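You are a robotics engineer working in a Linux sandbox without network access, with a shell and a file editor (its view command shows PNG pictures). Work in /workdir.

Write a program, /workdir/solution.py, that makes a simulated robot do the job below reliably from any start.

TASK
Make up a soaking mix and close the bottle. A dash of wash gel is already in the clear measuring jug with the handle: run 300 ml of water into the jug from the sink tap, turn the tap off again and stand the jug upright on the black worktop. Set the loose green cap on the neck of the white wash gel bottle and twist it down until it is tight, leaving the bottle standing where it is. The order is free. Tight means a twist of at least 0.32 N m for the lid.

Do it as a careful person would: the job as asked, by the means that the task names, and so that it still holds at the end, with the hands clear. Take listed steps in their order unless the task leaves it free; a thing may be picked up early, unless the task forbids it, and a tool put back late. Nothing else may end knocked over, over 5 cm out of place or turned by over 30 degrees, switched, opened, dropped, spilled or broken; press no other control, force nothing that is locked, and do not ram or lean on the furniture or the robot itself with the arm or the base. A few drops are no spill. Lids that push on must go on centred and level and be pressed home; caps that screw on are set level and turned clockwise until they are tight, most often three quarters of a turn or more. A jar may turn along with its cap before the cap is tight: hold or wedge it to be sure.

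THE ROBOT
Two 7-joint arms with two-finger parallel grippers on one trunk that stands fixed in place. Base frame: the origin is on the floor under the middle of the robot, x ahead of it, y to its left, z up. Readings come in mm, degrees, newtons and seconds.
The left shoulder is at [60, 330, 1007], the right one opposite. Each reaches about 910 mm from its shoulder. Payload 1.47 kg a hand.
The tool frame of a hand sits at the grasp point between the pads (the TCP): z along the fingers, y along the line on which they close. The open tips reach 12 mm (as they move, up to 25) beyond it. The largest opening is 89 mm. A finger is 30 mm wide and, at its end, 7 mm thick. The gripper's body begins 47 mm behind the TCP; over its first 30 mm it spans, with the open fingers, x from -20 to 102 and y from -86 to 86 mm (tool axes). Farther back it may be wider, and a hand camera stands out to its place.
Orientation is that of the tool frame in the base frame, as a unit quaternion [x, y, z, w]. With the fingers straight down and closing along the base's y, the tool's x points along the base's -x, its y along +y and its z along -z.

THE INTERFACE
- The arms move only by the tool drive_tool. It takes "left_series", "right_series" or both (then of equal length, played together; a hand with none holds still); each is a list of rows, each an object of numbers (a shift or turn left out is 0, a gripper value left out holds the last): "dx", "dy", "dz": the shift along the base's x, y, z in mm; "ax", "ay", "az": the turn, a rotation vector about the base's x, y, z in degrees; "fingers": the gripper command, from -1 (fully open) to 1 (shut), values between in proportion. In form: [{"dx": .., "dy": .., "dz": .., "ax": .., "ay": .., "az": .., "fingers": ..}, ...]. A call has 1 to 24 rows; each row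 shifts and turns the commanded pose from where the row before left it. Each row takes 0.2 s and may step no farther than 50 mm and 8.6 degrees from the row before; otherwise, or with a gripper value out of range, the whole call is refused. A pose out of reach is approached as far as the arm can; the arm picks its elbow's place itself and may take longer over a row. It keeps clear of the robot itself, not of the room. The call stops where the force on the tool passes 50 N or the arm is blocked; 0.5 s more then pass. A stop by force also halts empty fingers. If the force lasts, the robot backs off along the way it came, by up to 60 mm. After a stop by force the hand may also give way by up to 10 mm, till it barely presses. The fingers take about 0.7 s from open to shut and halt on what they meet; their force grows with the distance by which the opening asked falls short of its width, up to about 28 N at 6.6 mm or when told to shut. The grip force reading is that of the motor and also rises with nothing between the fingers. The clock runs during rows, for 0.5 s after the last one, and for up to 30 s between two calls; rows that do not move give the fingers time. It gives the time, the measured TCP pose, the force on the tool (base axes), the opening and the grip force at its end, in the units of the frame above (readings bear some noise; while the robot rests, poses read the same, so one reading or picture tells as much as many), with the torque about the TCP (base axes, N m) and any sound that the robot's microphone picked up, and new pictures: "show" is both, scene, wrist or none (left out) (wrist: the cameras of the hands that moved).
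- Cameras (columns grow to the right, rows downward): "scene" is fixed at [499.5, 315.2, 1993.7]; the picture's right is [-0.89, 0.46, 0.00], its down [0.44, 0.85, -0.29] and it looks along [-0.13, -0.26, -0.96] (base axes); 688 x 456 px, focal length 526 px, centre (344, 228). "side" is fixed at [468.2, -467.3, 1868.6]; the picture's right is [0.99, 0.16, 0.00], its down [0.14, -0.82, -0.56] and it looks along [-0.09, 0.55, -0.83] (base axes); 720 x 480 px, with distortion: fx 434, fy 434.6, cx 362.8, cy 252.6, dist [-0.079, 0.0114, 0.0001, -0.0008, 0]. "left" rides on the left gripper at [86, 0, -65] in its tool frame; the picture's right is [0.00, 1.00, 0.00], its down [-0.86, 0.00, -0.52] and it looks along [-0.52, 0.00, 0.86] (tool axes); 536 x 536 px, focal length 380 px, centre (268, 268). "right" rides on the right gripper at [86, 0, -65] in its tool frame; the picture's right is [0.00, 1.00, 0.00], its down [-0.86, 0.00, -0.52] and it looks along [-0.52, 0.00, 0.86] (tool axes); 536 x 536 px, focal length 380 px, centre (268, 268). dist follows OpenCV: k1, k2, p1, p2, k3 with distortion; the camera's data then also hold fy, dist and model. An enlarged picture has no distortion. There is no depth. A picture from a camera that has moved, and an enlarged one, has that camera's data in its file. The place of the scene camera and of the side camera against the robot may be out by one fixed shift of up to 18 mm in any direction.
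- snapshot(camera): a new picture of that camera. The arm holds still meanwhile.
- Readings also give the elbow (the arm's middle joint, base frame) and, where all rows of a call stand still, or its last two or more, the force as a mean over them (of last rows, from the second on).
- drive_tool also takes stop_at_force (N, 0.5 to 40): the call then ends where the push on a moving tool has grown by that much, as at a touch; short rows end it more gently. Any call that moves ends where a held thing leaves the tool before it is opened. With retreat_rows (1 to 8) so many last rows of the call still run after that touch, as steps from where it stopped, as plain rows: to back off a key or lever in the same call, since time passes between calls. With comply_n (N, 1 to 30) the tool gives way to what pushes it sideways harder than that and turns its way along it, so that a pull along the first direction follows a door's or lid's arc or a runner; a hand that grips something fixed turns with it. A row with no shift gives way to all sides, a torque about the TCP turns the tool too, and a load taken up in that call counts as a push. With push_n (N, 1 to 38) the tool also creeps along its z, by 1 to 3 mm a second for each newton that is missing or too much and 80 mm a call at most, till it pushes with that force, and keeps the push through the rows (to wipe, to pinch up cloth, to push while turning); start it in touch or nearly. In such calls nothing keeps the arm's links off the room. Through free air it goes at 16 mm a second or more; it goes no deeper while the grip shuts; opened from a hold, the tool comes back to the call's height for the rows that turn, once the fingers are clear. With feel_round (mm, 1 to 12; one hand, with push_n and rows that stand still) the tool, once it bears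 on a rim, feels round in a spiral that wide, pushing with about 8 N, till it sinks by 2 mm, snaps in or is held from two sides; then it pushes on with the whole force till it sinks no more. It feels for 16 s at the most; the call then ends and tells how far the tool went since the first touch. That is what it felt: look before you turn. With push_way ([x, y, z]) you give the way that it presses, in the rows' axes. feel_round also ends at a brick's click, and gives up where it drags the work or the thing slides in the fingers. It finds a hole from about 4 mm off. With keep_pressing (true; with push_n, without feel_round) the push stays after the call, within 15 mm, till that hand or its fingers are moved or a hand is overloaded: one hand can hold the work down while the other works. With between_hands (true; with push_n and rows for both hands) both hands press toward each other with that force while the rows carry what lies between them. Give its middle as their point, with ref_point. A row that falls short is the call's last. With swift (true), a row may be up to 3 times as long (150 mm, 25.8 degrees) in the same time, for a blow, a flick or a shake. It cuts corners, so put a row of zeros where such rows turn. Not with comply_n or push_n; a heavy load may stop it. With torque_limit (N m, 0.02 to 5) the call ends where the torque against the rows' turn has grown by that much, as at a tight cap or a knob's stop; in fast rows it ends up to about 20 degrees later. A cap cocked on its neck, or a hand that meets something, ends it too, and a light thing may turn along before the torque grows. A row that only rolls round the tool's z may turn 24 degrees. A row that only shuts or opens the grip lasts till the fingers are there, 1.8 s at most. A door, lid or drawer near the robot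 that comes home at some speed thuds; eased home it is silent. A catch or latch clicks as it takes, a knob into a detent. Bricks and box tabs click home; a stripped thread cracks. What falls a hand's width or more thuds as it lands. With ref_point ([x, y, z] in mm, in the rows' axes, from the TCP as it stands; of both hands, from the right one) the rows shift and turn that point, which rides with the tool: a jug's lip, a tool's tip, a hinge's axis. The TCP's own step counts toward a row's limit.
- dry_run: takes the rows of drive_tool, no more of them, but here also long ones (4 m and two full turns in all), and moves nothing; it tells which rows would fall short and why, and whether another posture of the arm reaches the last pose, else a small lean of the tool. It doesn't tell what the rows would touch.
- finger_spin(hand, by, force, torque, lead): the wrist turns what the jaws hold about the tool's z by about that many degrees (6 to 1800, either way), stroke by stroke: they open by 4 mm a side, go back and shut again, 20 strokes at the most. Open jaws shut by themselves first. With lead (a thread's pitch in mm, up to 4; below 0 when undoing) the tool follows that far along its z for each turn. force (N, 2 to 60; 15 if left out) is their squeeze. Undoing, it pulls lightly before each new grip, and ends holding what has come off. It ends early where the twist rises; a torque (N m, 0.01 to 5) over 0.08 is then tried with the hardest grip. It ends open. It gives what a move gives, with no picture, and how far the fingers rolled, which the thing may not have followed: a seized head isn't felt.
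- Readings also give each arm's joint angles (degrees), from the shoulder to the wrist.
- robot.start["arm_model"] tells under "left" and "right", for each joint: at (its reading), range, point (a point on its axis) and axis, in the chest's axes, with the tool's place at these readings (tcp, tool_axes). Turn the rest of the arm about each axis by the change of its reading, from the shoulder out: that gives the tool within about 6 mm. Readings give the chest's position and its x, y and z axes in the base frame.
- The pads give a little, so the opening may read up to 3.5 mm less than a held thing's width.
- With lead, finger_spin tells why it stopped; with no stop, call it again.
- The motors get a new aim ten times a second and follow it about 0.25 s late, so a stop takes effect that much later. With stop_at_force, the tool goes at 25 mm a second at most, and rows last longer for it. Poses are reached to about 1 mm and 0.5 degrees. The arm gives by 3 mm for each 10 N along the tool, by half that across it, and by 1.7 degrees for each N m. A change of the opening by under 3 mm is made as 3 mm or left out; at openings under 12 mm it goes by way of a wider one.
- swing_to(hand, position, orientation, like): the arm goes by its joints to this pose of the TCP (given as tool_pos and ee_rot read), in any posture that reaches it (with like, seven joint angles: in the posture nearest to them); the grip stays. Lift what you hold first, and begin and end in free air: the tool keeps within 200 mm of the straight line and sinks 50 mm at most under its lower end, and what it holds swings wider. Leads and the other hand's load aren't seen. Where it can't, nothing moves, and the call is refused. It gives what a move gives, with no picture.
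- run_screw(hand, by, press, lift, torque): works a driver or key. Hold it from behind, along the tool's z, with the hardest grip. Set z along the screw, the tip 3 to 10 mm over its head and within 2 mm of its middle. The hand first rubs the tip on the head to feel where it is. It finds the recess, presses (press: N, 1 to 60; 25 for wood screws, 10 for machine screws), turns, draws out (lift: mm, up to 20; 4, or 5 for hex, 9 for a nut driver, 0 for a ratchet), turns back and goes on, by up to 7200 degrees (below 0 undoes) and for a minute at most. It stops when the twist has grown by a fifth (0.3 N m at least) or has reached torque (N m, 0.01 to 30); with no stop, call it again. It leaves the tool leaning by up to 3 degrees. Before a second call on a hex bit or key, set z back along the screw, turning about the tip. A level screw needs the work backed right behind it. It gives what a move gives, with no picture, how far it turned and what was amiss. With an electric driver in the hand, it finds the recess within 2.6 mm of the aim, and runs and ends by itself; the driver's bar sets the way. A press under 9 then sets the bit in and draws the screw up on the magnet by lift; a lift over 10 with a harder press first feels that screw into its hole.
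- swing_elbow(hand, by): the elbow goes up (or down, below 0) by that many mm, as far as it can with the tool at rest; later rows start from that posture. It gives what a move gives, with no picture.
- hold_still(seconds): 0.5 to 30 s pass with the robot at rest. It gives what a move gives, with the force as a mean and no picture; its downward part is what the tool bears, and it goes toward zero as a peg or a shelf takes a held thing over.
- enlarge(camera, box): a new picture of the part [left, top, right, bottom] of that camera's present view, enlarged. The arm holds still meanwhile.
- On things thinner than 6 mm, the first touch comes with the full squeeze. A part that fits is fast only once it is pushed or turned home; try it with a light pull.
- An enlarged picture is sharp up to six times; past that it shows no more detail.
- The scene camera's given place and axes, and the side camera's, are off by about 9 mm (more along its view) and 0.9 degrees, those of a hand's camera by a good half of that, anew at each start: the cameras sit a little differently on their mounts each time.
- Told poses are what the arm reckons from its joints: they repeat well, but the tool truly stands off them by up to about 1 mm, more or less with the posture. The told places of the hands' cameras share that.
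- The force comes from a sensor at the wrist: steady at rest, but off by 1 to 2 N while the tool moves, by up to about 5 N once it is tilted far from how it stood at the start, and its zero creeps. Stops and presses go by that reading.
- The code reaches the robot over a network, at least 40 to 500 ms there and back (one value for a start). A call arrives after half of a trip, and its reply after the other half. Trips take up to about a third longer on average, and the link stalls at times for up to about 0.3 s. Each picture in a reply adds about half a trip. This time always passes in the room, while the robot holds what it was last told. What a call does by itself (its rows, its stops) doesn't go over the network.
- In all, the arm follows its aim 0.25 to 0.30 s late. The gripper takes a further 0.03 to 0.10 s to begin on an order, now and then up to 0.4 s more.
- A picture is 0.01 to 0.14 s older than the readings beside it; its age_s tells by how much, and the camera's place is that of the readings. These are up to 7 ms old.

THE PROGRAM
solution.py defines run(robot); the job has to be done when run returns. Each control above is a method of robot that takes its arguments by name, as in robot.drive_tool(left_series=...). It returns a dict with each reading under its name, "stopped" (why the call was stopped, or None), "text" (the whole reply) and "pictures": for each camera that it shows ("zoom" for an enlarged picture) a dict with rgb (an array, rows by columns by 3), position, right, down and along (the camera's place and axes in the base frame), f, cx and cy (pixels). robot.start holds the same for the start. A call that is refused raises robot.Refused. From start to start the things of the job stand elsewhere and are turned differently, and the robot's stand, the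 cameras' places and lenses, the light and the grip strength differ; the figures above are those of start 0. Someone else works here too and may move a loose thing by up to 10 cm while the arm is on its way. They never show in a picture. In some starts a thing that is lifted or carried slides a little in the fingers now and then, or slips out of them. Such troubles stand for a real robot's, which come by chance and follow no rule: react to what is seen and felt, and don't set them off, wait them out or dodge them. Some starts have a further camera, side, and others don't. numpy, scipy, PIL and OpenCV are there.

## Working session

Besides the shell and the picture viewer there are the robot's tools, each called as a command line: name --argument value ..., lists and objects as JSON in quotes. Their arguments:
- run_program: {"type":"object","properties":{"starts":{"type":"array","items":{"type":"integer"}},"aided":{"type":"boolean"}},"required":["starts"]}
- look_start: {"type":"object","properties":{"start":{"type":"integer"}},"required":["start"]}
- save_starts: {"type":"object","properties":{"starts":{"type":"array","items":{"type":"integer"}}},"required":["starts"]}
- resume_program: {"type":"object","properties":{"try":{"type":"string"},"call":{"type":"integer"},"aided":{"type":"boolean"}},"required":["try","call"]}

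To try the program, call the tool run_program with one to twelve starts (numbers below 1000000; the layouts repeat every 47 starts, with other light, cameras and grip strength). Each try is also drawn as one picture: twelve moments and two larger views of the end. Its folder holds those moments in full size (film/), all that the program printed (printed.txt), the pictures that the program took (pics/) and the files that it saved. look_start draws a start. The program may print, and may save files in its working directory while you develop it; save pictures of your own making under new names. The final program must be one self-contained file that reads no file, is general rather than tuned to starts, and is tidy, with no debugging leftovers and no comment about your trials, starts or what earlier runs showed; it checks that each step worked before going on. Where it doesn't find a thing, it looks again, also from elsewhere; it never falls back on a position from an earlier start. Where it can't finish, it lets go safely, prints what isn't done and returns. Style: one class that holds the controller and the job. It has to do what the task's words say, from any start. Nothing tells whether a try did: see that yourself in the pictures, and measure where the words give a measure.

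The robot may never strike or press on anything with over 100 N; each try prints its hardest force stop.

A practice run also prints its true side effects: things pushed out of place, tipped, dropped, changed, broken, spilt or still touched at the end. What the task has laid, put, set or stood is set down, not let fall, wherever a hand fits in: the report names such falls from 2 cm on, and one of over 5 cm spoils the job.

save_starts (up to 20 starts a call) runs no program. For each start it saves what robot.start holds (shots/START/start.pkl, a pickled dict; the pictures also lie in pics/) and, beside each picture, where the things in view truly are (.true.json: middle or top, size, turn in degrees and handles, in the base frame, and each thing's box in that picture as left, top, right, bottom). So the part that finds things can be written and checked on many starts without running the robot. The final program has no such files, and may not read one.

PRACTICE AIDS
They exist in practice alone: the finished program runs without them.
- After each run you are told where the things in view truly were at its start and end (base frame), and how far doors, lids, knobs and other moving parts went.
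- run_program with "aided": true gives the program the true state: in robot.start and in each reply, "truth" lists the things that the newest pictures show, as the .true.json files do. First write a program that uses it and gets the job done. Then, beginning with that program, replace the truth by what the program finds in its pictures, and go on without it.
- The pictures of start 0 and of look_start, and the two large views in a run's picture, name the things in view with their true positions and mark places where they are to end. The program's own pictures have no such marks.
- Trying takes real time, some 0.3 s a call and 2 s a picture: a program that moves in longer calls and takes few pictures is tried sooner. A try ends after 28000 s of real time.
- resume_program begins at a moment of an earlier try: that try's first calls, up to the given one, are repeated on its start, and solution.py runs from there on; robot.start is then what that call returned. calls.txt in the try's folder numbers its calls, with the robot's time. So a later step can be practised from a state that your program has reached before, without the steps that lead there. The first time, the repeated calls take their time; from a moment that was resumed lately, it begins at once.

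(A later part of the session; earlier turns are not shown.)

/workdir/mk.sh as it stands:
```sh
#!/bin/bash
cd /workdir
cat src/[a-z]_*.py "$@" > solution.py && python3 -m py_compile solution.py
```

```bash
cd /workdir; cat > /tmp/mont.py <<'E'
import cv2,numpy as np,sys
run,out,*ids=sys.argv[1:]
ims=[cv2.resize(cv2.imread(f'runs/{run}/pics/{i}_left.png'),(400,400)) for i in ids]
for im,i in zip(ims,ids): cv2.putText(im,i,(5,20),0,0.7,(0,255,255),2)
while len(ims)%4: ims.append(ims[0]*0)
cv2.imwrite(out,np.vstack([np.hstack(ims[k:k+4]) for k in range(0,len(ims),4)]))
E
python3 /tmp/mont.py 042_start1307 pics/m1307.png 102 105 117 126 130 133 137 141 150 210 280 283; sed -n 95,240p runs/042_start1307/calls.txt | awk '{printf "%s:%s:%s ", $1,$2,substr($4,1,2)}'; ./mk.sh dev/log.py
```

```text
95:178.5:dr 96:180.2:dr 97:182.5:dr 98:183.4:dr 99:186.6:dr 100:187.8:ho 101:188.1:sn 102:190.7:dr 103:192.0:ho 104:192.2:sn 105:195.5:dr 106:196.7:ho 107:196.9:sn 108:199.6:dr 109:200.8:ho 110:201.1:sn 111:204.7:dr 112:208.2:dr 113:209.4:ho 114:209.7:sn 115:213.8:dr 116:214.7:dr 117:215.7:dr 118:217.4:dr 119:218.9:dr 120:221.2:dr 121:222.5:ho 122:222.7:sn 123:226.8:dr 124:227.8:dr 125:228.7:dr 126:229.7:dr 127:232.0:dr 128:233.0:dr 129:233.9:dr 130:236.3:dr 131:237.3:dr 132:238.2:dr 133:239.2:dr 134:241.5:dr 135:242.5:dr 136:243.4:dr 137:244.4:dr 138:246.7:dr 139:247.6:dr 140:248.6:dr 141:249.6:dr 142:251.9:dr 143:252.9:dr 144:253.8:dr 145:254.9:dr 146:255.9:dr 147:256.9:dr 148:259.2:dr 149:260.1:dr 150:261.1:dr 151:263.4:dr 152:264.4:dr 153:265.3:dr 154:266.3:dr 155:267.2:dr 156:269.6:dr 157:270.6:dr 158:271.6:dr 159:273.8:dr 160:274.8:dr 161:275.7:dr 162:278.0:dr 163:278.9:dr 164:279.9:dr 165:280.9:dr 166:281.8:dr 167:282.8:dr 168:285.1:dr 169:286.1:dr 170:287.1:dr 171:289.4:dr 172:290.3:dr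 173:292.3:dr 174:294.2:dr 175:295.5:ho 176:295.7:sn 177:299.8:dr 178:302.0:dr 179:302.9:dr 180:303.9:dr 181:306.0:dr 182:307.0:dr 183:308.7:dr 184:309.7:dr 185:311.8:dr 186:312.8:dr 187:313.7:dr 188:314.7:dr 189:315.6:dr 190:316.6:dr 191:317.6:dr 192:319.8:dr 193:320.8:dr 194:321.7:dr 195:322.7:dr 196:324.8:dr 197:325.8:dr 198:326.7:dr 199:327.7:dr 200:328.6:dr 201:329.8:dr 202:331.9:dr 203:332.9:dr 204:333.8:dr 205:334.8:dr 206:335.8:dr 207:336.7:dr 208:337.7:dr 209:339.9:dr 210:340.9:dr 211:341.8:dr 212:342.8:dr 213:343.8:dr 214:344.7:dr 215:346.8:dr 216:347.7:dr 217:348.7:dr 218:349.6:dr 219:350.6:dr 220:352.8:dr 221:353.8:dr 222:354.7:dr 223:356.9:dr 224:357.9:dr 225:358.8:dr 226:359.8:dr 227:361.9:dr 228:362.9:dr 229:363.8:dr 230:364.8:dr 231:366.9:dr 232:367.8:dr 233:369.6:dr 234:372.9:dr 235:373.9:dr 236:378.3:dr 237:380.7:dr 238:385.1:dr 239:388.0:dr 240:389.2:ho 
```

View /workdir/pics/m1307.png

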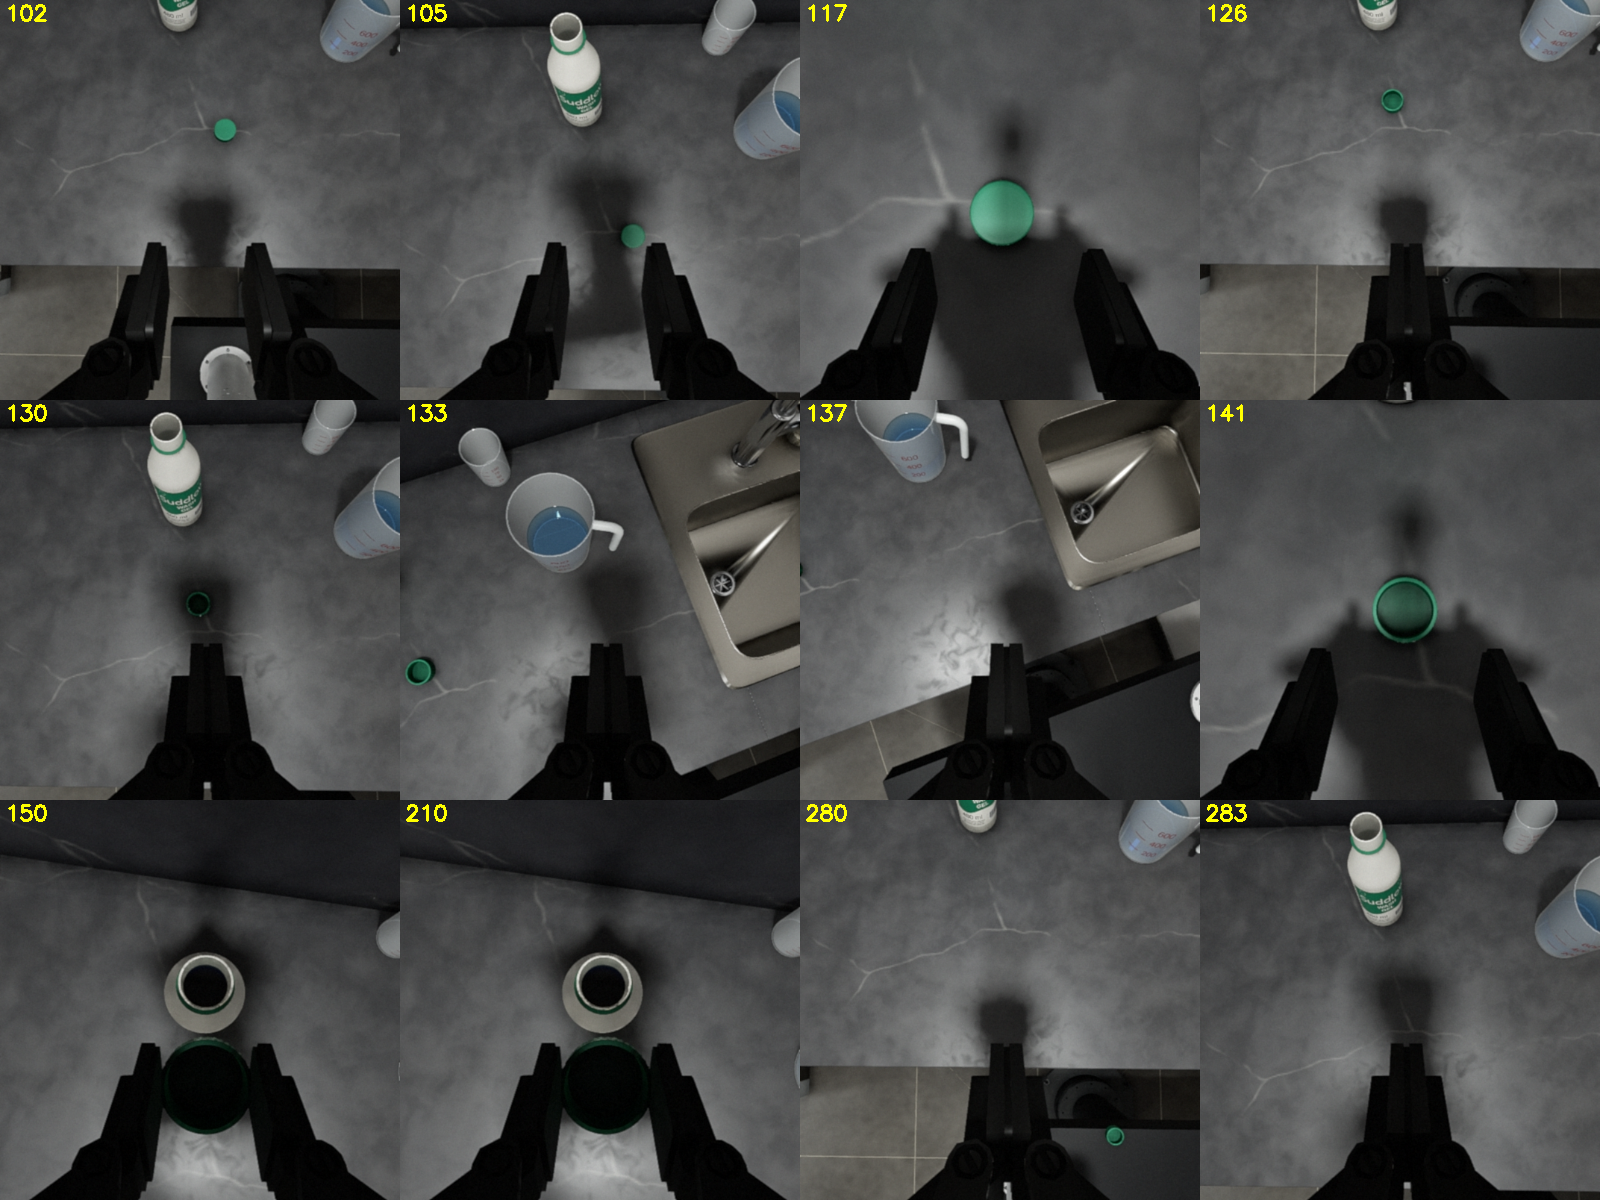

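run_program --starts '[1307,46,418]' --aided true

```text
start 1307: the program ran to its end; ended at 529 s after 297 calls; force stops 0; side effects: none; picture: runs/043_start1307/film.png
truly, at the start (base frame, mm): measuring jug middle [517.0, 41.0, 985.0], turned -149.0 degrees; wash gel bottle middle [786.0, 433.0, 1019.0], turned -66.0 degrees; lid middle [570.0, 350.0, 928.0], turned -90.0 degrees
truly, at the end (base frame, mm): measuring jug middle [729.0, 117.0, 985.0], turned -117.0 degrees; wash gel bottle middle [779.0, 429.0, 1019.0], turned -137.0 degrees; sink tap middle [774.0, -283.0, 997.0], turned to -0.0 degrees (shut 0.0, open 50.0); lid middle [779.0, 429.0, 1114.0], turned -53.0 degrees
truly, parts that move: sink tap turns from 0 (shut) to 50 (open) degrees: -0 at the start, -0 to 0.2 on the way, -0 at the end; tumble dryer start key slides from 0 (shut) to 3 (open) mm: -0 at the start, -0 to -0 on the way, -0 at the end; tumble dryer buzzer key slides from 0 (shut) to 3 (open) mm: -0 at the start, -0 to -0 on the way, -0 at the end
close_bottle: the cap took a twist of only 0.28 N m
Water in the jug: 298 ml. Twist on the cap: 0.28 N m.
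Not done: the full twist

start 46: the program ran to its end; ended at 459 s after 289 calls; force stops 0; side effects: none; picture: runs/043_start46/film.png
truly, at the start (base frame, mm): measuring jug middle [639.0, 40.0, 985.0], turned -107.0 degrees; black worktop top [630.0, 650.0, 920.0], turned -90.0 degrees; wash gel bottle middle [422.0, 81.0, 1019.0], turned -109.0 degrees
truly, at the end (base frame, mm): measuring jug middle [795.0, 291.0, 985.0], turned 0.0 degrees; black worktop top [630.0, 650.0, 920.0], turned -90.0 degrees; wash gel bottle middle [422.0, 82.0, 1019.0], turned -110.0 degrees; lid middle [422.0, 82.0, 1116.0], turned -127.0 degrees; sink tap middle [774.0, -283.0, 997.0], turned to -0.0 degrees (shut 0.0, open 50.0)
truly, parts that move: sink tap turns from 0 (shut) to 50 (open) degrees: -0 at the start, -0 to 0.5 on the way, -0 at the end
close_bottle: the right hand did not get to the bottle
close_bottle: the right hand did not get to the bottle
close_bottle: the right hand did not get to the bottle
close_bottle: the right hand did not get to the bottle
close_bottle: the right hand did not get to the bottle
close_bottle: the right hand did not get to the bottle
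close_bottle: the right hand did not get to the bottle
close_bottle: the right hand did not get to the bottle
Water in the jug: 299 ml. Twist on the cap: 0.00 N m.
Not done: the cap

start 418: the program ran to its end; ended at 363 s after 220 calls; force stops 0; side effects: none; picture: runs/043_start418/film.png
truly, at the start (base frame, mm): measuring jug middle [853.0, 34.0, 985.0], turned 146.0 degrees; black worktop top [630.0, 650.0, 920.0], turned -90.0 degrees; wash gel bottle middle [481.0, 178.0, 1019.0], turned -54.0 degrees; lid middle [570.0, 350.0, 928.0], turned -90.0 degrees
truly, at the end (base frame, mm): measuring jug middle [639.0, 137.0, 985.0], turned 164.0 degrees; black worktop top [630.0, 650.0, 920.0], turned -90.0 degrees; wash gel bottle middle [482.0, 178.0, 1019.0], turned -55.0 degrees; lid middle [482.0, 178.0, 1114.0], turned -13.0 degrees; sink tap middle [774.0, -283.0, 997.0], turned to -0.0 degrees (shut 0.0, open 50.0)
truly, parts that move: sink tap turns from 0 (shut) to 50 (open) degrees: -0 at the start, -0 to 0.4 on the way, -0 at the end
Water in the jug: 300 ml. Twist on the cap: 0.47 N m.
```

```bash
cd /workdir; sed -n '/>> close_bottle/,$p' runs/043_start46/log.txt | grep -E " r n=|hold_bottle|<< survey|locate capped|!!" | cut -c1-330 | head -50
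```

```text
<< survey {'tap': [791.8, -227.6, -0.1], 'cap': [572.8, 348.6, 0.0], 'cup': [633.6, 199.5, 0.0], 'bottle': [422.3, 80.8, 0.0], 'jug': [775.7, 291.0, 358.0]} cpu 0.7 water 298.8
     locate capped bottle [421.4  81.9   0. ] 0.64
>> hold_bottle
 202.6 r n=1  {'fingers': -1.0} [543.3, -231.0, 1323.1] F [-0.1, -0.4, -0.1] T [0.07, -0.04, 0.04] g 88.5 0.1 q [0, -24, 11, 104, -6, 50, 15]  
 206.0 r n=13   [344.2, 56.6, 1032.0] F [-0.7, 0.2, 0.2] T [0.0, 0.03, -0.12] g 88.5 0.0 q [-18, -86, 88, 159, 10, -15, 76]  
     locate capped bottle [421.3  81.8   0. ] 0.64
 208.9 r n=15 {'stop_at_force': 6.0}  [361.0, 62.1, 1032.3] F [-0.6, 0.4, -0.1] T [-0.01, 0.01, -0.13] g 88.5 0.1 q [-22, -85, 89, 157, 10, -18, 76]  
!! hold_bottle RuntimeError('the right hand did not get to the bottle')
!! close_bottle RuntimeError('the right hand did not get to the bottle')
 209.7 r n=1  {'fingers': -0.9932432432432432} [361.0, 61.9, 1032.4] F [-0.6, 0.5, -0.2] T [0.0, 0.0, -0.14] g 88.5 0.1 q [-22, -85, 89, 157, 10, -18, 76]  
 210.7 r n=2   [344.0, 55.3, 1031.3] F [-0.7, 0.4, -0.2] T [-0.01, 0.0, -0.13] g 88.5 0.0 q [-18, -86, 89, 159, 10, -15, 76]  
 214.9 r n=13   [544.5, -227.4, 1322.1] F [0.1, -0.4, -0.3] T [0.04, 0.0, 0.02] g 88.5 0.0 q [0, -23, 12, 104, -6, 51, 15]  
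     locate capped bottle [422.3  81.6   0. ] 0.84
<< survey {'tap': [791.8, -227.6, -0.1], 'cup': [633.9, 199.2, 0.0], 'bottle': [422.3, 81.6, 0.0], 'jug': [775.8, 290.9, 0.0]} cpu 0.5 water 298.8
     locate capped bottle [421.1  82.    0. ] 0.67
>> hold_bottle
 237.4 r n=1  {'fingers': -1.0} [544.3, -228.6, 1322.5] F [-0.2, -0.6, 0.0] T [0.06, -0.01, 0.04] g 88.5 0.1 q [0, -24, 12, 104, -6, 51, 14]  
 240.8 r n=13   [344.4, 55.9, 1032.2] F [-0.4, 0.3, -0.1] T [-0.01, 0.0, -0.1] g 88.5 0.0 q [-18, -86, 89, 159, 11, -15, 76]  
     locate capped bottle [421.2  81.9   0. ] 0.65
 243.7 r n=15 {'stop_at_force': 6.0}  [360.9, 61.9, 1033.0] F [-0.6, 0.3, -0.3] T [0.01, -0.03, -0.13] g 88.5 0.1 q [-22, -84, 89, 157, 10, -18, 76]  
!! hold_bottle RuntimeError('the right hand did not get to the bottle')
!! close_bottle RuntimeError('the right hand did not get to the bottle')
 244.5 r n=1  {'fingers': -0.9932432432432432} [360.9, 61.7, 1033.0] F [-0.7, 0.1, -0.1] T [0.01, 0.0, -0.1] g 88.5 0.2 q [-22, -84, 89, 157, 10, -18, 76]  
 245.5 r n=2   [344.2, 56.5, 1032.8] F [-0.5, 0.2, -0.1] T [0.0, 0.01, -0.1] g 88.5 0.0 q [-18, -85, 88, 159, 11, -16, 76]  
 248.9 r n=13   [543.6, -229.6, 1321.6] F [0.3, -0.3, -0.1] T [0.03, 0.01, 0.02] g 88.5 0.1 q [2, -24, 10, 104, -7, 51, 15]  
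     locate capped bottle [422.5  81.6   0. ] 0.83
<< survey {'tap': [791.8, -227.6, -0.1], 'cup': [634.1, 199.5, 0.0], 'bottle': [422.5, 81.6, 0.0], 'jug': [776.1, 291.0, 358.0]} cpu 0.5 water 298.8
     locate capped bottle [421.2  82.1   0. ] 0.63
>> hold_bottle
 272.4 r n=1  {'fingers': -1.0} [543.1, -229.7, 1322.3] F [-0.1, -0.3, -0.4] T [0.04, -0.05, 0.01] g 88.5 0.0 q [2, -24, 10, 104, -7, 51, 15]  
 275.8 r n=13   [344.4, 56.0, 1032.1] F [-0.6, 0.2, 0.3] T [0.0, 0.06, -0.11] g 88.5 0.1 q [-18, -86, 88, 159, 8, -15, 78]  
     locate capped bottle [421.1  82.2   0. ] 0.66
 278.7 r n=15 {'stop_at_force': 6.0}  [361.5, 62.6, 1032.5] F [-0.8, 0.4, -0.1] T [0.0, 0.0, -0.14] g 88.5 0.0 q [-22, -85, 88, 157, 7, -18, 78]  
!! hold_bottle RuntimeError('the right hand did not get to the bottle')
!! close_bottle RuntimeError('the right hand did not get to the bottle')
 279.5 r n=1  {'fingers': -0.9932432432432432} [361.5, 62.5, 1032.6] F [-0.8, 0.1, -0.2] T [0.01, -0.02, -0.1] g 88.5 0.0 q [-22, -85, 88, 157, 7, -18, 78]  
 280.6 r n=2   [344.1, 55.7, 1032.7] F [-0.6, 0.4, -0.3] T [0.01, -0.02, -0.12] g 88.5 0.0 q [-18, -86, 88, 159, 8, -15, 78]  
 283.9 r n=13   [544.1, -229.6, 1321.5] F [0.2, 0.0, -0.4] T [0.03, -0.03, 0.0] g 88.5 0.0 q [3, -23, 9, 104, -8, 51, 15]  
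     locate capped bottle [422.7  81.6   0. ] 0.82
<< survey {'tap': [791.8, -227.6, -0.1], 'cup': [633.8, 199.3, 0.0], 'bottle': [422.7, 81.6, 0.0], 'jug': [775.5, 291.1, 0.0]} cpu 0.5 water 298.8
     locate capped bottle [421.3  82.    0. ] 0.63
>> hold_bottle
 308.1 r n=1  {'fingers': -1.0} [544.2, -230.5, 1322.3] F [0.0, -0.3, -0.3] T [0.04, -0.03, 0.02] g 88.5 0.0 q [3, -23, 9, 104, -8, 51, 16]  
 311.5 r n=13   [344.3, 55.7, 1031.8] F [-0.9, 0.5, -0.3] T [0.01, -0.02, -0.14] g 88.5 0.0 q [-18, -86, 88, 159, 6, -16, 80]  
     locate capped bottle [421.3  82.1   0. ] 0.66
 314.4 r n=15 {'stop_at_force': 6.0}  [361.6, 61.6, 1032.6] F [-0.7, 0.5, -0.1] T [0.0, 0.01, -0.16] g 88.5 0.1 q [-22, -86, 88, 157, 6, -18, 80]  
!! hold_bottle RuntimeError('the right hand did not get to the bottle')
!! close_bottle RuntimeError('the right hand did not get to the bottle')
 315.2 r n=1  {'fingers': -0.9932432432432432} [361.6, 61.3, 1032.7] F [-0.5, 0.4, -0.1] T [0.0, 0.0, -0.14] g 88.5 0.0 q [-22, -86, 88, 157, 6, -18, 80]  
 316.2 r n=2   [344.0, 55.0, 1032.3] F [-0.7, 0.4, -0.2] T [0.01, -0.01, -0.13] g 88.5 0.0 q [-18, -86, 88, 159, 6, -16, 80]  
```

```bash
cd /workdir; sed -n '/>> tighten_pressed/,$p' runs/043_start1307/log.txt | sed -E "s/\('measuring ju[^)]*\),? ?//; s/\('sink tap[^)]*\),? ?//" | sed -n '/<< run_cap_down/,$p' | grep -vE "locate|>>|settled" | cut -c1-190 | head -150
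```

```text
<< run_cap_down True cpu 0.1 water 298.3
 251.2 l n=1  {'fingers': -0.18018018018018012} [777.5, 430.5, 1138.0] F [-0.6, -0.4, -0.5] T [0.08, -0.1, 0.01] g 52.4 0.0 q [5, 26, -13, 70, -10, 50, 26]  
 252.7 l n=3   [776.1, 428.0, 1176.7] F [-0.6, -0.4, -0.2] T [0.06, -0.09, 0.03] g 52.4 0.0 q [4, 28, -13, 61, -9, 57, 24]  
 254.1 l n=1  {'fingers': -1.0} [776.2, 428.0, 1176.9] F [-0.5, -0.6, -0.3] T [0.1, -0.08, 0.05] g 88.3 0.2 q [4, 28, -13, 61, -9, 57, 24]  
<< plan_palm (50.071616186256904, 42, 84) cpu 2.8 water 298.3
 259.0 l n=4   [781.9, 429.2, 1161.8] F [-0.5, -0.2, -0.1] T [0.05, -0.06, -0.01] g 88.3 0.1 q [12, 36, -22, 52, -19, 65, 51]  
   PIC 25 [('wash gel bot', [785.0, 435.0, 1019.0], -69.0, 0), ('lid', [785.0, 435.0, 1116.0], -174.0, 0), ]
 265.4 l n=16 {'stop_at_force': 6.0}  [815.9, 469.6, 1105.6] F [-0.5, -0.2, 0.2] T [0.02, -0.05, -0.01] g 88.3 0.1 q [7, 44, -21, 48, -16, 60, 50]  
 266.3 l n=1   [816.0, 469.5, 1105.6] F [-0.5, -0.2, 0.2] T [0.01, -0.04, 0.0] g 88.3 0.1 q [7, 44, -21, 48, -16, 60, 50]  
 267.3 l n=1   [815.0, 468.9, 1105.7] F [-0.5, -0.2, -0.1] T [0.04, -0.06, 0.0] g 88.3 0.0 q [7, 44, -21, 48, -16, 60, 50]  
 268.2 l n=1   [814.8, 470.2, 1105.6] F [-0.5, -0.1, 0.0] T [0.02, -0.05, -0.01] g 88.3 0.1 q [7, 44, -21, 49, -16, 59, 50]  
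   wrench -0.005 [-0.57 -0.2  -0.12]
 270.6 l n=2   [814.8, 469.9, 1100.5] F [0.5, 0.2, 6.3] T [-0.15, 0.19, 0.05] g 88.3 0.0 q [7, 43, -21, 51, -16, 58, 51]  
   wrench 0.038 [0.5 0.2 6.3]
 271.9 l n=2   [813.5, 469.4, 1100.1] F [1.4, 0.5, 16.9] T [-0.49, 0.54, 0.05] g 88.3 0.0 q [7, 43, -21, 52, -16, 57, 51]  
   wrench 0.016 [ 1.4  0.5 16.9]
 273.0 l n=2   [812.9, 469.0, 1099.8] F [2.1, 1.1, 28.3] T [-0.83, 0.98, 0.08] g 88.3 0.0 q [7, 42, -21, 52, -16, 57, 51]  
   wrench 0.039 [ 2.1  1.1 28.3]
 274.2 l n=2   [813.2, 468.9, 1099.6] F [2.4, 1.1, 33.6] T [-0.95, 1.19, 0.08] g 88.3 0.1 q [7, 42, -21, 52, -16, 57, 51]  
   wrench 0.029 [ 2.4  1.1 33.6]
 275.3 l n=2   [813.3, 469.0, 1099.6] F [2.6, 0.9, 33.5] T [-0.92, 1.22, 0.09] g 88.3 0.1 q [7, 42, -21, 52, -16, 57, 50]  
   wrench 0.027 [ 2.6  0.9 33.5]
 276.5 l n=2   [814.2, 469.1, 1099.6] F [2.6, 0.9, 33.4] T [-0.9, 1.22, 0.08] g 88.3 0.0 q [7, 43, -21, 52, -16, 57, 50]  
   wrench 0.017 [ 2.6  0.9 33.4]
 277.6 l n=2   [814.7, 469.2, 1099.5] F [2.7, 1.0, 33.5] T [-0.9, 1.26, 0.08] g 88.3 0.1 q [7, 43, -21, 51, -16, 57, 50]  
   wrench 0.017 [ 2.7  1.  33.5]
 278.8 l n=2   [814.9, 469.3, 1099.5] F [0.8, 0.6, 33.3] T [-0.87, 1.21, 0.04] g 88.3 0.0 q [7, 43, -21, 51, -16, 57, 50]  
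   wrench 0.030 [ 0.8  0.6 33.3]
 281.4 l n=9   [818.8, 465.6, 1099.6] F [-5.3, -0.7, 32.4] T [-0.66, 1.13, -0.08] g 88.3 0.1 q [5, 40, -18, 56, -15, 52, 44]  
   wrench 0.058 [-5.3 -0.7 32.4]
 282.5 l n=2   [818.8, 465.6, 1099.6] F [-2.6, -0.3, 32.3] T [-0.68, 1.17, -0.06] g 88.3 0.1 q [6, 40, -18, 57, -15, 51, 44]  
   wrench 0.009 [-2.6 -0.3 32.3]
 285.1 l n=9   [822.2, 461.5, 1099.6] F [-1.1, -0.8, 31.0] T [-0.54, 1.17, 0.07] g 88.3 0.0 q [3, 37, -15, 61, -14, 46, 37]  
   wrench 0.070 [-1.1 -0.8 31. ]
 287.6 l n=9   [825.0, 456.7, 1099.7] F [1.2, 0.8, 30.8] T [-0.46, 1.27, 0.06] g 88.3 0.1 q [0, 36, -11, 64, -12, 42, 29]  
   wrench 0.066 [ 1.2  0.8 30.8]
 290.2 l n=9   [827.4, 451.9, 1099.7] F [-0.8, -0.1, 30.5] T [-0.31, 1.26, 0.07] g 88.3 0.1 q [-3, 34, -6, 66, -10, 39, 21]  
   wrench 0.079 [-0.8 -0.1 30.5]
 292.8 l n=9   [829.4, 446.8, 1099.7] F [-2.1, -0.8, 29.2] T [-0.2, 1.17, 0.1] g 88.3 0.1 q [-7, 34, -1, 67, -7, 38, 12]  
   wrench 0.090 [-2.1 -0.8 29.2]
 295.3 l n=9   [830.4, 441.4, 1099.8] F [-1.2, -1.3, 28.7] T [-0.1, 1.18, 0.14] g 88.3 0.1 q [-11, 34, 4, 67, -4, 37, 2]  
   wrench 0.089 [-1.2 -1.3 28.7]
 297.9 l n=9   [830.6, 436.3, 1099.6] F [1.1, -0.3, 29.7] T [-0.07, 1.29, 0.11] g 88.3 0.0 q [-15, 34, 10, 67, -1, 37, -7]  
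   wrench 0.095 [ 1.1 -0.3 29.7]
 300.4 l n=9   [830.5, 430.8, 1099.4] F [-1.6, -0.8, 29.2] T [0.02, 1.22, 0.14] g 88.3 0.1 q [-19, 35, 15, 66, 2, 39, -17]  
   wrench 0.097 [-1.6 -0.8 29.2]
 303.0 l n=9   [829.7, 425.4, 1099.3] F [1.2, -0.7, 30.3] T [0.21, 1.33, 0.13] g 88.3 0.1 q [-23, 37, 20, 64, 4, 42, -25]  
   wrench 0.111 [ 1.2 -0.7 30.3]
 305.6 l n=9   [828.1, 420.3, 1099.2] F [1.9, -0.7, 31.2] T [0.3, 1.38, 0.12] g 88.3 0.0 q [-25, 39, 24, 61, 6, 46, -33]  
   wrench 0.119 [ 1.9 -0.7 31.2]
 308.1 l n=9   [825.9, 415.1, 1098.5] F [1.4, -0.8, 32.0] T [0.43, 1.4, 0.1] g 88.3 0.0 q [-27, 41, 28, 56, 7, 51, -41]  
   wrench 0.096 [ 1.4 -0.8 32. ]
 310.7 l n=9   [823.2, 410.2, 1098.6] F [2.7, -0.2, 33.9] T [0.57, 1.46, 0.05] g 88.3 0.1 q [-28, 44, 30, 52, 8, 57, -47]  
   wrench 0.110 [ 2.7 -0.2 33.9]
 312.4 l n=4   [826.6, 409.7, 1106.2] F [-0.1, -0.9, -1.1] T [0.05, -0.1, 0.11] g 88.3 0.1 q [-27, 46, 30, 47, 8, 60, -47]  
   wrench 0.071 [-0.17 -0.97 -1.11]
<< palm_stroke 0.0 cpu 0.1 water 298.3
 314.6 l n=1  {'fingers': -0.9887387387387387} [826.6, 409.7, 1106.2] F [-0.2, -1.0, -1.1] T [0.06, -0.1, 0.12] g 88.3 0.1 q [-27, 46, 30, 47, 8, 60, -47]  
 316.7 l n=6   [783.5, 439.2, 1162.5] F [-0.2, -1.1, -0.8] T [0.07, -0.07, 0.12] g 88.3 0.0 q [-33, 38, 32, 51, 11, 65, -48]  
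 317.7 l n=1  {'fingers': -1.0} [783.6, 439.2, 1162.5] F [0.1, -1.1, -0.8] T [0.07, -0.05, 0.1] g 88.3 0.0 q [-33, 38, 32, 51, 11, 65, -48]  
<< plan_palm (50.23493941867864, 42, 84) cpu 2.9 water 298.3
 323.9 l n=12   [782.0, 432.3, 1161.6] F [0.1, -0.4, -0.1] T [0.05, 0.0, 0.05] g 88.3 0.0 q [4, 35, -6, 52, -30, 67, 55]  
   PIC 26 [('wash gel bot', [785.0, 434.0, 1019.0], -70.0, 0), ('lid', [785.0, 434.0, 1115.0], 103.0, 0), ]
 329.4 l n=16 {'stop_at_force': 6.0}  [815.7, 471.2, 1105.6] F [-0.2, -0.4, 0.1] T [0.05, -0.03, 0.02] g 88.3 0.1 q [0, 43, -6, 47, -29, 62, 54]  
 330.4 l n=1   [815.9, 469.9, 1105.4] F [-0.4, -0.6, 0.1] T [0.06, -0.06, 0.02] g 88.3 0.0 q [0, 43, -6, 47, -29, 62, 54]  
 331.4 l n=1   [814.6, 470.2, 1105.5] F [-0.2, -0.4, 0.1] T [0.05, -0.01, 0.02] g 88.3 0.2 q [0, 43, -6, 48, -29, 61, 54]  
   wrench 0.015 [-0.12 -0.43  0.11]
 333.7 l n=2   [814.1, 470.1, 1099.8] F [0.8, -0.3, 6.0] T [-0.14, 0.18, 0.07] g 88.3 0.1 q [0, 42, -6, 50, -29, 60, 55]  
   wrench 0.033 [ 0.8 -0.3  6. ]
 334.9 l n=2   [814.0, 469.9, 1099.4] F [1.7, 0.3, 16.9] T [-0.49, 0.58, 0.09] g 88.3 0.1 q [0, 42, -6, 51, -29, 59, 55]  
   wrench 0.039 [ 1.7  0.3 16.9]
 336.1 l n=2   [813.0, 469.6, 1099.1] F [2.5, 0.5, 27.2] T [-0.77, 0.96, 0.1] g 88.3 0.0 q [0, 41, -6, 52, -29, 59, 55]  
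   wrench 0.027 [ 2.5  0.5 27.2]
 337.2 l n=2   [813.3, 469.5, 1098.8] F [2.7, 0.8, 32.3] T [-0.9, 1.17, 0.09] g 88.3 0.1 q [0, 41, -6, 52, -28, 59, 55]  
   wrench 0.019 [ 2.7  0.8 32.3]
 338.4 l n=2   [813.8, 469.3, 1098.7] F [2.9, 0.7, 33.4] T [-0.89, 1.26, 0.1] g 88.3 0.1 q [-1, 42, -6, 51, -28, 59, 55]  
   wrench 0.020 [ 2.9  0.7 33.4]
 339.5 l n=2   [814.6, 469.4, 1098.4] F [2.8, 0.8, 33.1] T [-0.87, 1.26, 0.08] g 88.3 0.0 q [-1, 42, -6, 51, -28, 59, 55]  
   wrench 0.007 [ 2.8  0.8 33.1]
 340.7 l n=2   [814.7, 469.4, 1098.4] F [2.8, 0.7, 33.4] T [-0.87, 1.27, 0.08] g 88.3 0.1 q [-1, 42, -6, 51, -28, 59, 55]  
   wrench 0.004 [ 2.8  0.7 33.4]
 341.8 l n=2   [814.9, 469.4, 1098.5] F [0.1, 0.3, 33.2] T [-0.87, 1.22, 0.03] g 88.3 0.0 q [-1, 42, -6, 51, -28, 59, 55]  
   wrench 0.035 [ 0.1  0.3 33.2]
 344.4 l n=9   [818.3, 465.8, 1098.3] F [0.1, 0.0, 32.8] T [-0.71, 1.25, 0.07] g 88.3 0.1 q [-4, 40, 0, 55, -29, 55, 50]  
   wrench 0.067 [ 0.1  0.  32.8]
 347.1 l n=9   [822.5, 461.7, 1098.7] F [-4.3, 0.3, 30.7] T [-0.54, 1.13, -0.17] g 88.3 0.1 q [-7, 37, 2, 60, -28, 49, 43]  
   wrench -0.044 [-4.3  0.3 30.7]
 348.2 l n=2   [822.5, 461.7, 1098.8] F [-0.4, -0.2, 30.8] T [-0.52, 1.23, 0.01] g 88.3 0.1 q [-7, 37, 2, 60, -28, 48, 43]  
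   wrench 0.013 [-0.4 -0.2 30.8]
 350.8 l n=9   [825.4, 457.0, 1098.7] F [-1.6, -0.1, 31.2] T [-0.41, 1.24, 0.05] g 88.3 0.1 q [-10, 36, 6, 63, -26, 45, 36]  
   wrench 0.081 [-1.6 -0.1 31.2]
 353.4 l n=9   [827.7, 452.1, 1098.6] F [-0.7, -0.1, 30.3] T [-0.31, 1.23, 0.08] g 88.3 0.1 q [-13, 35, 10, 65, -23, 42, 27]  
   wrench 0.088 [-0.7 -0.1 30.3]
 355.9 l n=9   [829.3, 446.8, 1098.4] F [-0.8, 0.0, 30.5] T [-0.24, 1.25, 0.07] g 88.3 0.0 q [-17, 35, 14, 66, -20, 39, 18]  
   wrench 0.079 [-0.8  0.  30.5]
 358.5 l n=9   [830.7, 441.4, 1098.6] F [-1.3, -0.1, 29.7] T [-0.1, 1.21, 0.07] g 88.3 0.0 q [-21, 35, 19, 67, -17, 38, 9]  
   wrench 0.074 [-1.3 -0.1 29.7]
 361.0 l n=9   [831.1, 435.7, 1098.4] F [3.0, -0.3, 30.9] T [0.0, 1.39, 0.12] g 88.3 0.0 q [-25, 36, 25, 66, -14, 38, -1]  
   wrench 0.104 [ 3.  -0.3 30.9]
 362.2 l n=2   [831.3, 435.7, 1098.8] F [-2.6, -0.7, 30.1] T [0.0, 1.22, 0.12] g 88.3 0.1 q [-25, 36, 25, 67, -14, 38, -1]  
   wrench 0.090 [-2.6 -0.7 30.1]
 364.7 l n=9   [831.0, 430.6, 1098.4] F [3.1, -0.9, 30.6] T [0.12, 1.37, 0.14] g 88.3 0.0 q [-28, 38, 30, 66, -11, 40, -10]  
   wrench 0.113 [ 3.1 -0.9 30.6]
 365.9 l n=2   [831.1, 430.6, 1098.6] F [-1.5, -1.0, 30.7] T [0.11, 1.26, 0.13] g 88.3 0.1 q [-28, 37, 30, 66, -11, 39, -10]  
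   wrench 0.078 [-1.5 -1.  30.7]
 368.4 l n=9   [830.1, 425.2, 1098.0] F [0.4, -1.1, 31.3] T [0.23, 1.32, 0.14] g 88.3 0.0 q [-32, 40, 36, 63, -11, 43, -18]  
   wrench 0.095 [ 0.4 -1.1 31.3]
 371.0 l n=9   [828.5, 419.8, 1097.9] F [3.8, -0.9, 33.1] T [0.34, 1.5, 0.08] g 88.3 0.1 q [-34, 42, 40, 61, -9, 46, -26]  
   wrench 0.099 [ 3.8 -0.9 33.1]
 372.2 l n=2   [828.7, 419.9, 1098.1] F [-4.2, -1.1, 32.7] T [0.31, 1.31, 0.13] g 88.3 0.1 q [-34, 42, 40, 61, -9, 46, -26]  
   wrench 0.019 [-4.2 -1.1 32.7]
 373.4 l n=2   [828.6, 419.8, 1098.1] F [-0.4, -0.6, 32.5] T [0.31, 1.39, 0.1] g 88.3 0.1 q [-34, 42, 40, 61, -9, 46, -26]  
   wrench 0.068 [-0.4 -0.6 32.5]
 375.9 l n=9   [826.1, 414.9, 1097.5] F [3.7, -1.1, 33.3] T [0.48, 1.44, 0.1] g 88.3 0.0 q [-34, 45, 43, 56, -8, 51, -34]  
   wrench 0.130 [ 3.7 -1.1 33.3]
 377.1 l n=2   [826.1, 414.8, 1097.6] F [3.0, -1.0, 33.7] T [0.49, 1.46, 0.09] g 88.3 0.1 q [-34, 45, 43, 56, -8, 51, -34]  
   wrench 0.110 [ 3.  -1.  33.7]
 378.2 l n=2   [826.3, 414.9, 1097.7] F [-4.3, -1.0, 33.5] T [0.46, 1.3, 0.14] g 88.3 0.1 q [-35, 45, 43, 57, -8, 51, -34]  
   wrench 0.013 [-4.3 -1.  33.5]
 379.4 l n=2   [826.2, 414.8, 1097.7] F [-0.3, -0.3, 33.4] T [0.45, 1.39, 0.08] g 88.3 0.1 q [-35, 45, 43, 57, -8, 51, -34]  
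   wrench 0.062 [-0.3 -0.3 33.4]
 381.9 l n=9   [823.7, 409.6, 1097.4] F [3.4, -1.4, 34.2] T [0.67, 1.43, 0.19] g 88.3 0.0 q [-34, 48, 46, 51, -7, 57, -41]  
   wrench 0.223 [ 3.4 -1.4 34.2]
 383.6 l n=4   [826.9, 409.3, 1105.9] F [-0.3, -0.7, -1.3] T [0.02, -0.13, 0.11] g 88.3 0.0 q [-32, 50, 46, 46, -7, 60, -41]  
   wrench 0.064 [-0.19 -0.96 -1.03]
<< palm_stroke 0.0 cpu 0.2 water 298.3
 385.8 l n=1  {'fingers': -0.9887387387387387} [826.9, 409.4, 1106.0] F [-0.2, -1.0, -1.0] T [0.06, -0.1, 0.12] g 88.3 0.0 q [-32, 50, 46, 46, -7, 60, -41]  
 387.8 l n=6   [785.5, 439.2, 1161.4] F [-0.3, -1.1, -0.7] T [0.1, -0.09, 0.14] g 88.3 0.0 q [-40, 43, 48, 50, -3, 65, -43]  
 388.8 l n=1  {'fingers': -1.0} [785.6, 439.5, 1161.3] F [-0.3, -0.9, -0.8] T [0.07, -0.09, 0.1] g 88.3 0.1 q [-40, 43, 48, 50, -3, 65, -43]  
<< plan_palm (50.2240759107938, 42, 84) cpu 2.6 water 298.3
 394.6 l n=12   [782.4, 430.6, 1160.8] F [-0.5, -0.3, -0.4] T [0.08, -0.07, 0.0] g 88.3 0.0 q [-4, 36, 11, 51, -41, 70, 59]  
   PIC 27 [('wash gel bot', [785.0, 433.0, 1019.0], -73.0, 0), ('lid', [785.0, 433.0, 1114.0], 20.0, 0), ]
 400.0 l n=15 {'stop_at_force': 6.0}  [814.2, 468.7, 1105.6] F [0.0, -0.4, -0.2] T [0.06, -0.01, 0.04] g 88.3 0.0 q [-7, 43, 9, 47, -41, 65, 58]  
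   wrench 0.022 [-0.41 -0.44 -0.11]
 402.4 l n=2   [813.7, 468.3, 1099.0] F [0.4, -1.1, 4.5] T [-0.11, 0.07, 0.05] g 88.3 0.1 q [-7, 42, 9, 50, -41, 63, 59]  
   wrench 0.005 [ 0.4 -1.1  4.5]
 403.6 l n=2   [813.0, 467.7, 1098.5] F [1.8, -0.6, 15.8] T [-0.47, 0.48, 0.09] g 88.3 0.0 q [-7, 42, 9, 50, -41, 63, 59]  
   wrench 0.013 [ 1.8 -0.6 15.8]
 404.8 l n=2   [812.5, 467.7, 1098.0] F [2.7, -0.2, 26.7] T [-0.78, 0.89, 0.12] g 88.3 0.0 q [-8, 42, 9, 51, -40, 62, 59]  
   wrench 0.024 [ 2.7 -0.2 26.7]
 406.0 l n=2   [812.3, 467.7, 1098.0] F [2.9, 0.0, 33.5] T [-0.97, 1.16, 0.11] g 88.3 0.1 q [-8, 42, 9, 51, -40, 62, 59]  
   wrench 0.013 [ 2.9  0.  33.5]
 407.1 l n=2   [812.9, 467.3, 1097.7] F [2.7, 0.3, 33.6] T [-0.96, 1.19, 0.08] g 88.3 0.1 q [-8, 42, 9, 50, -40, 62, 59]  
   wrench -0.001 [ 2.7  0.3 33.6]
 408.3 l n=2   [813.0, 467.2, 1097.7] F [2.7, 0.2, 33.7] T [-0.95, 1.19, 0.08] g 88.3 0.1 q [-8, 42, 9, 50, -40, 62, 59]  
   wrench -0.003 [ 2.7  0.2 33.7]
 409.4 l n=2   [813.4, 467.4, 1097.6] F [2.7, 0.0, 33.7] T [-0.94, 1.21, 0.08] g 88.3 0.0 q [-8, 42, 9, 50, -40, 62, 59]  
   wrench -0.009 [ 2.7  0.  33.7]
 410.6 l n=2   [814.0, 467.5, 1097.7] F [1.8, -0.4, 33.5] T [-0.9, 1.2, 0.07] g 88.3 0.0 q [-8, 42, 9, 50, -40, 63, 59]  
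   wrench -0.001 [ 1.8 -0.4 33.5]
```

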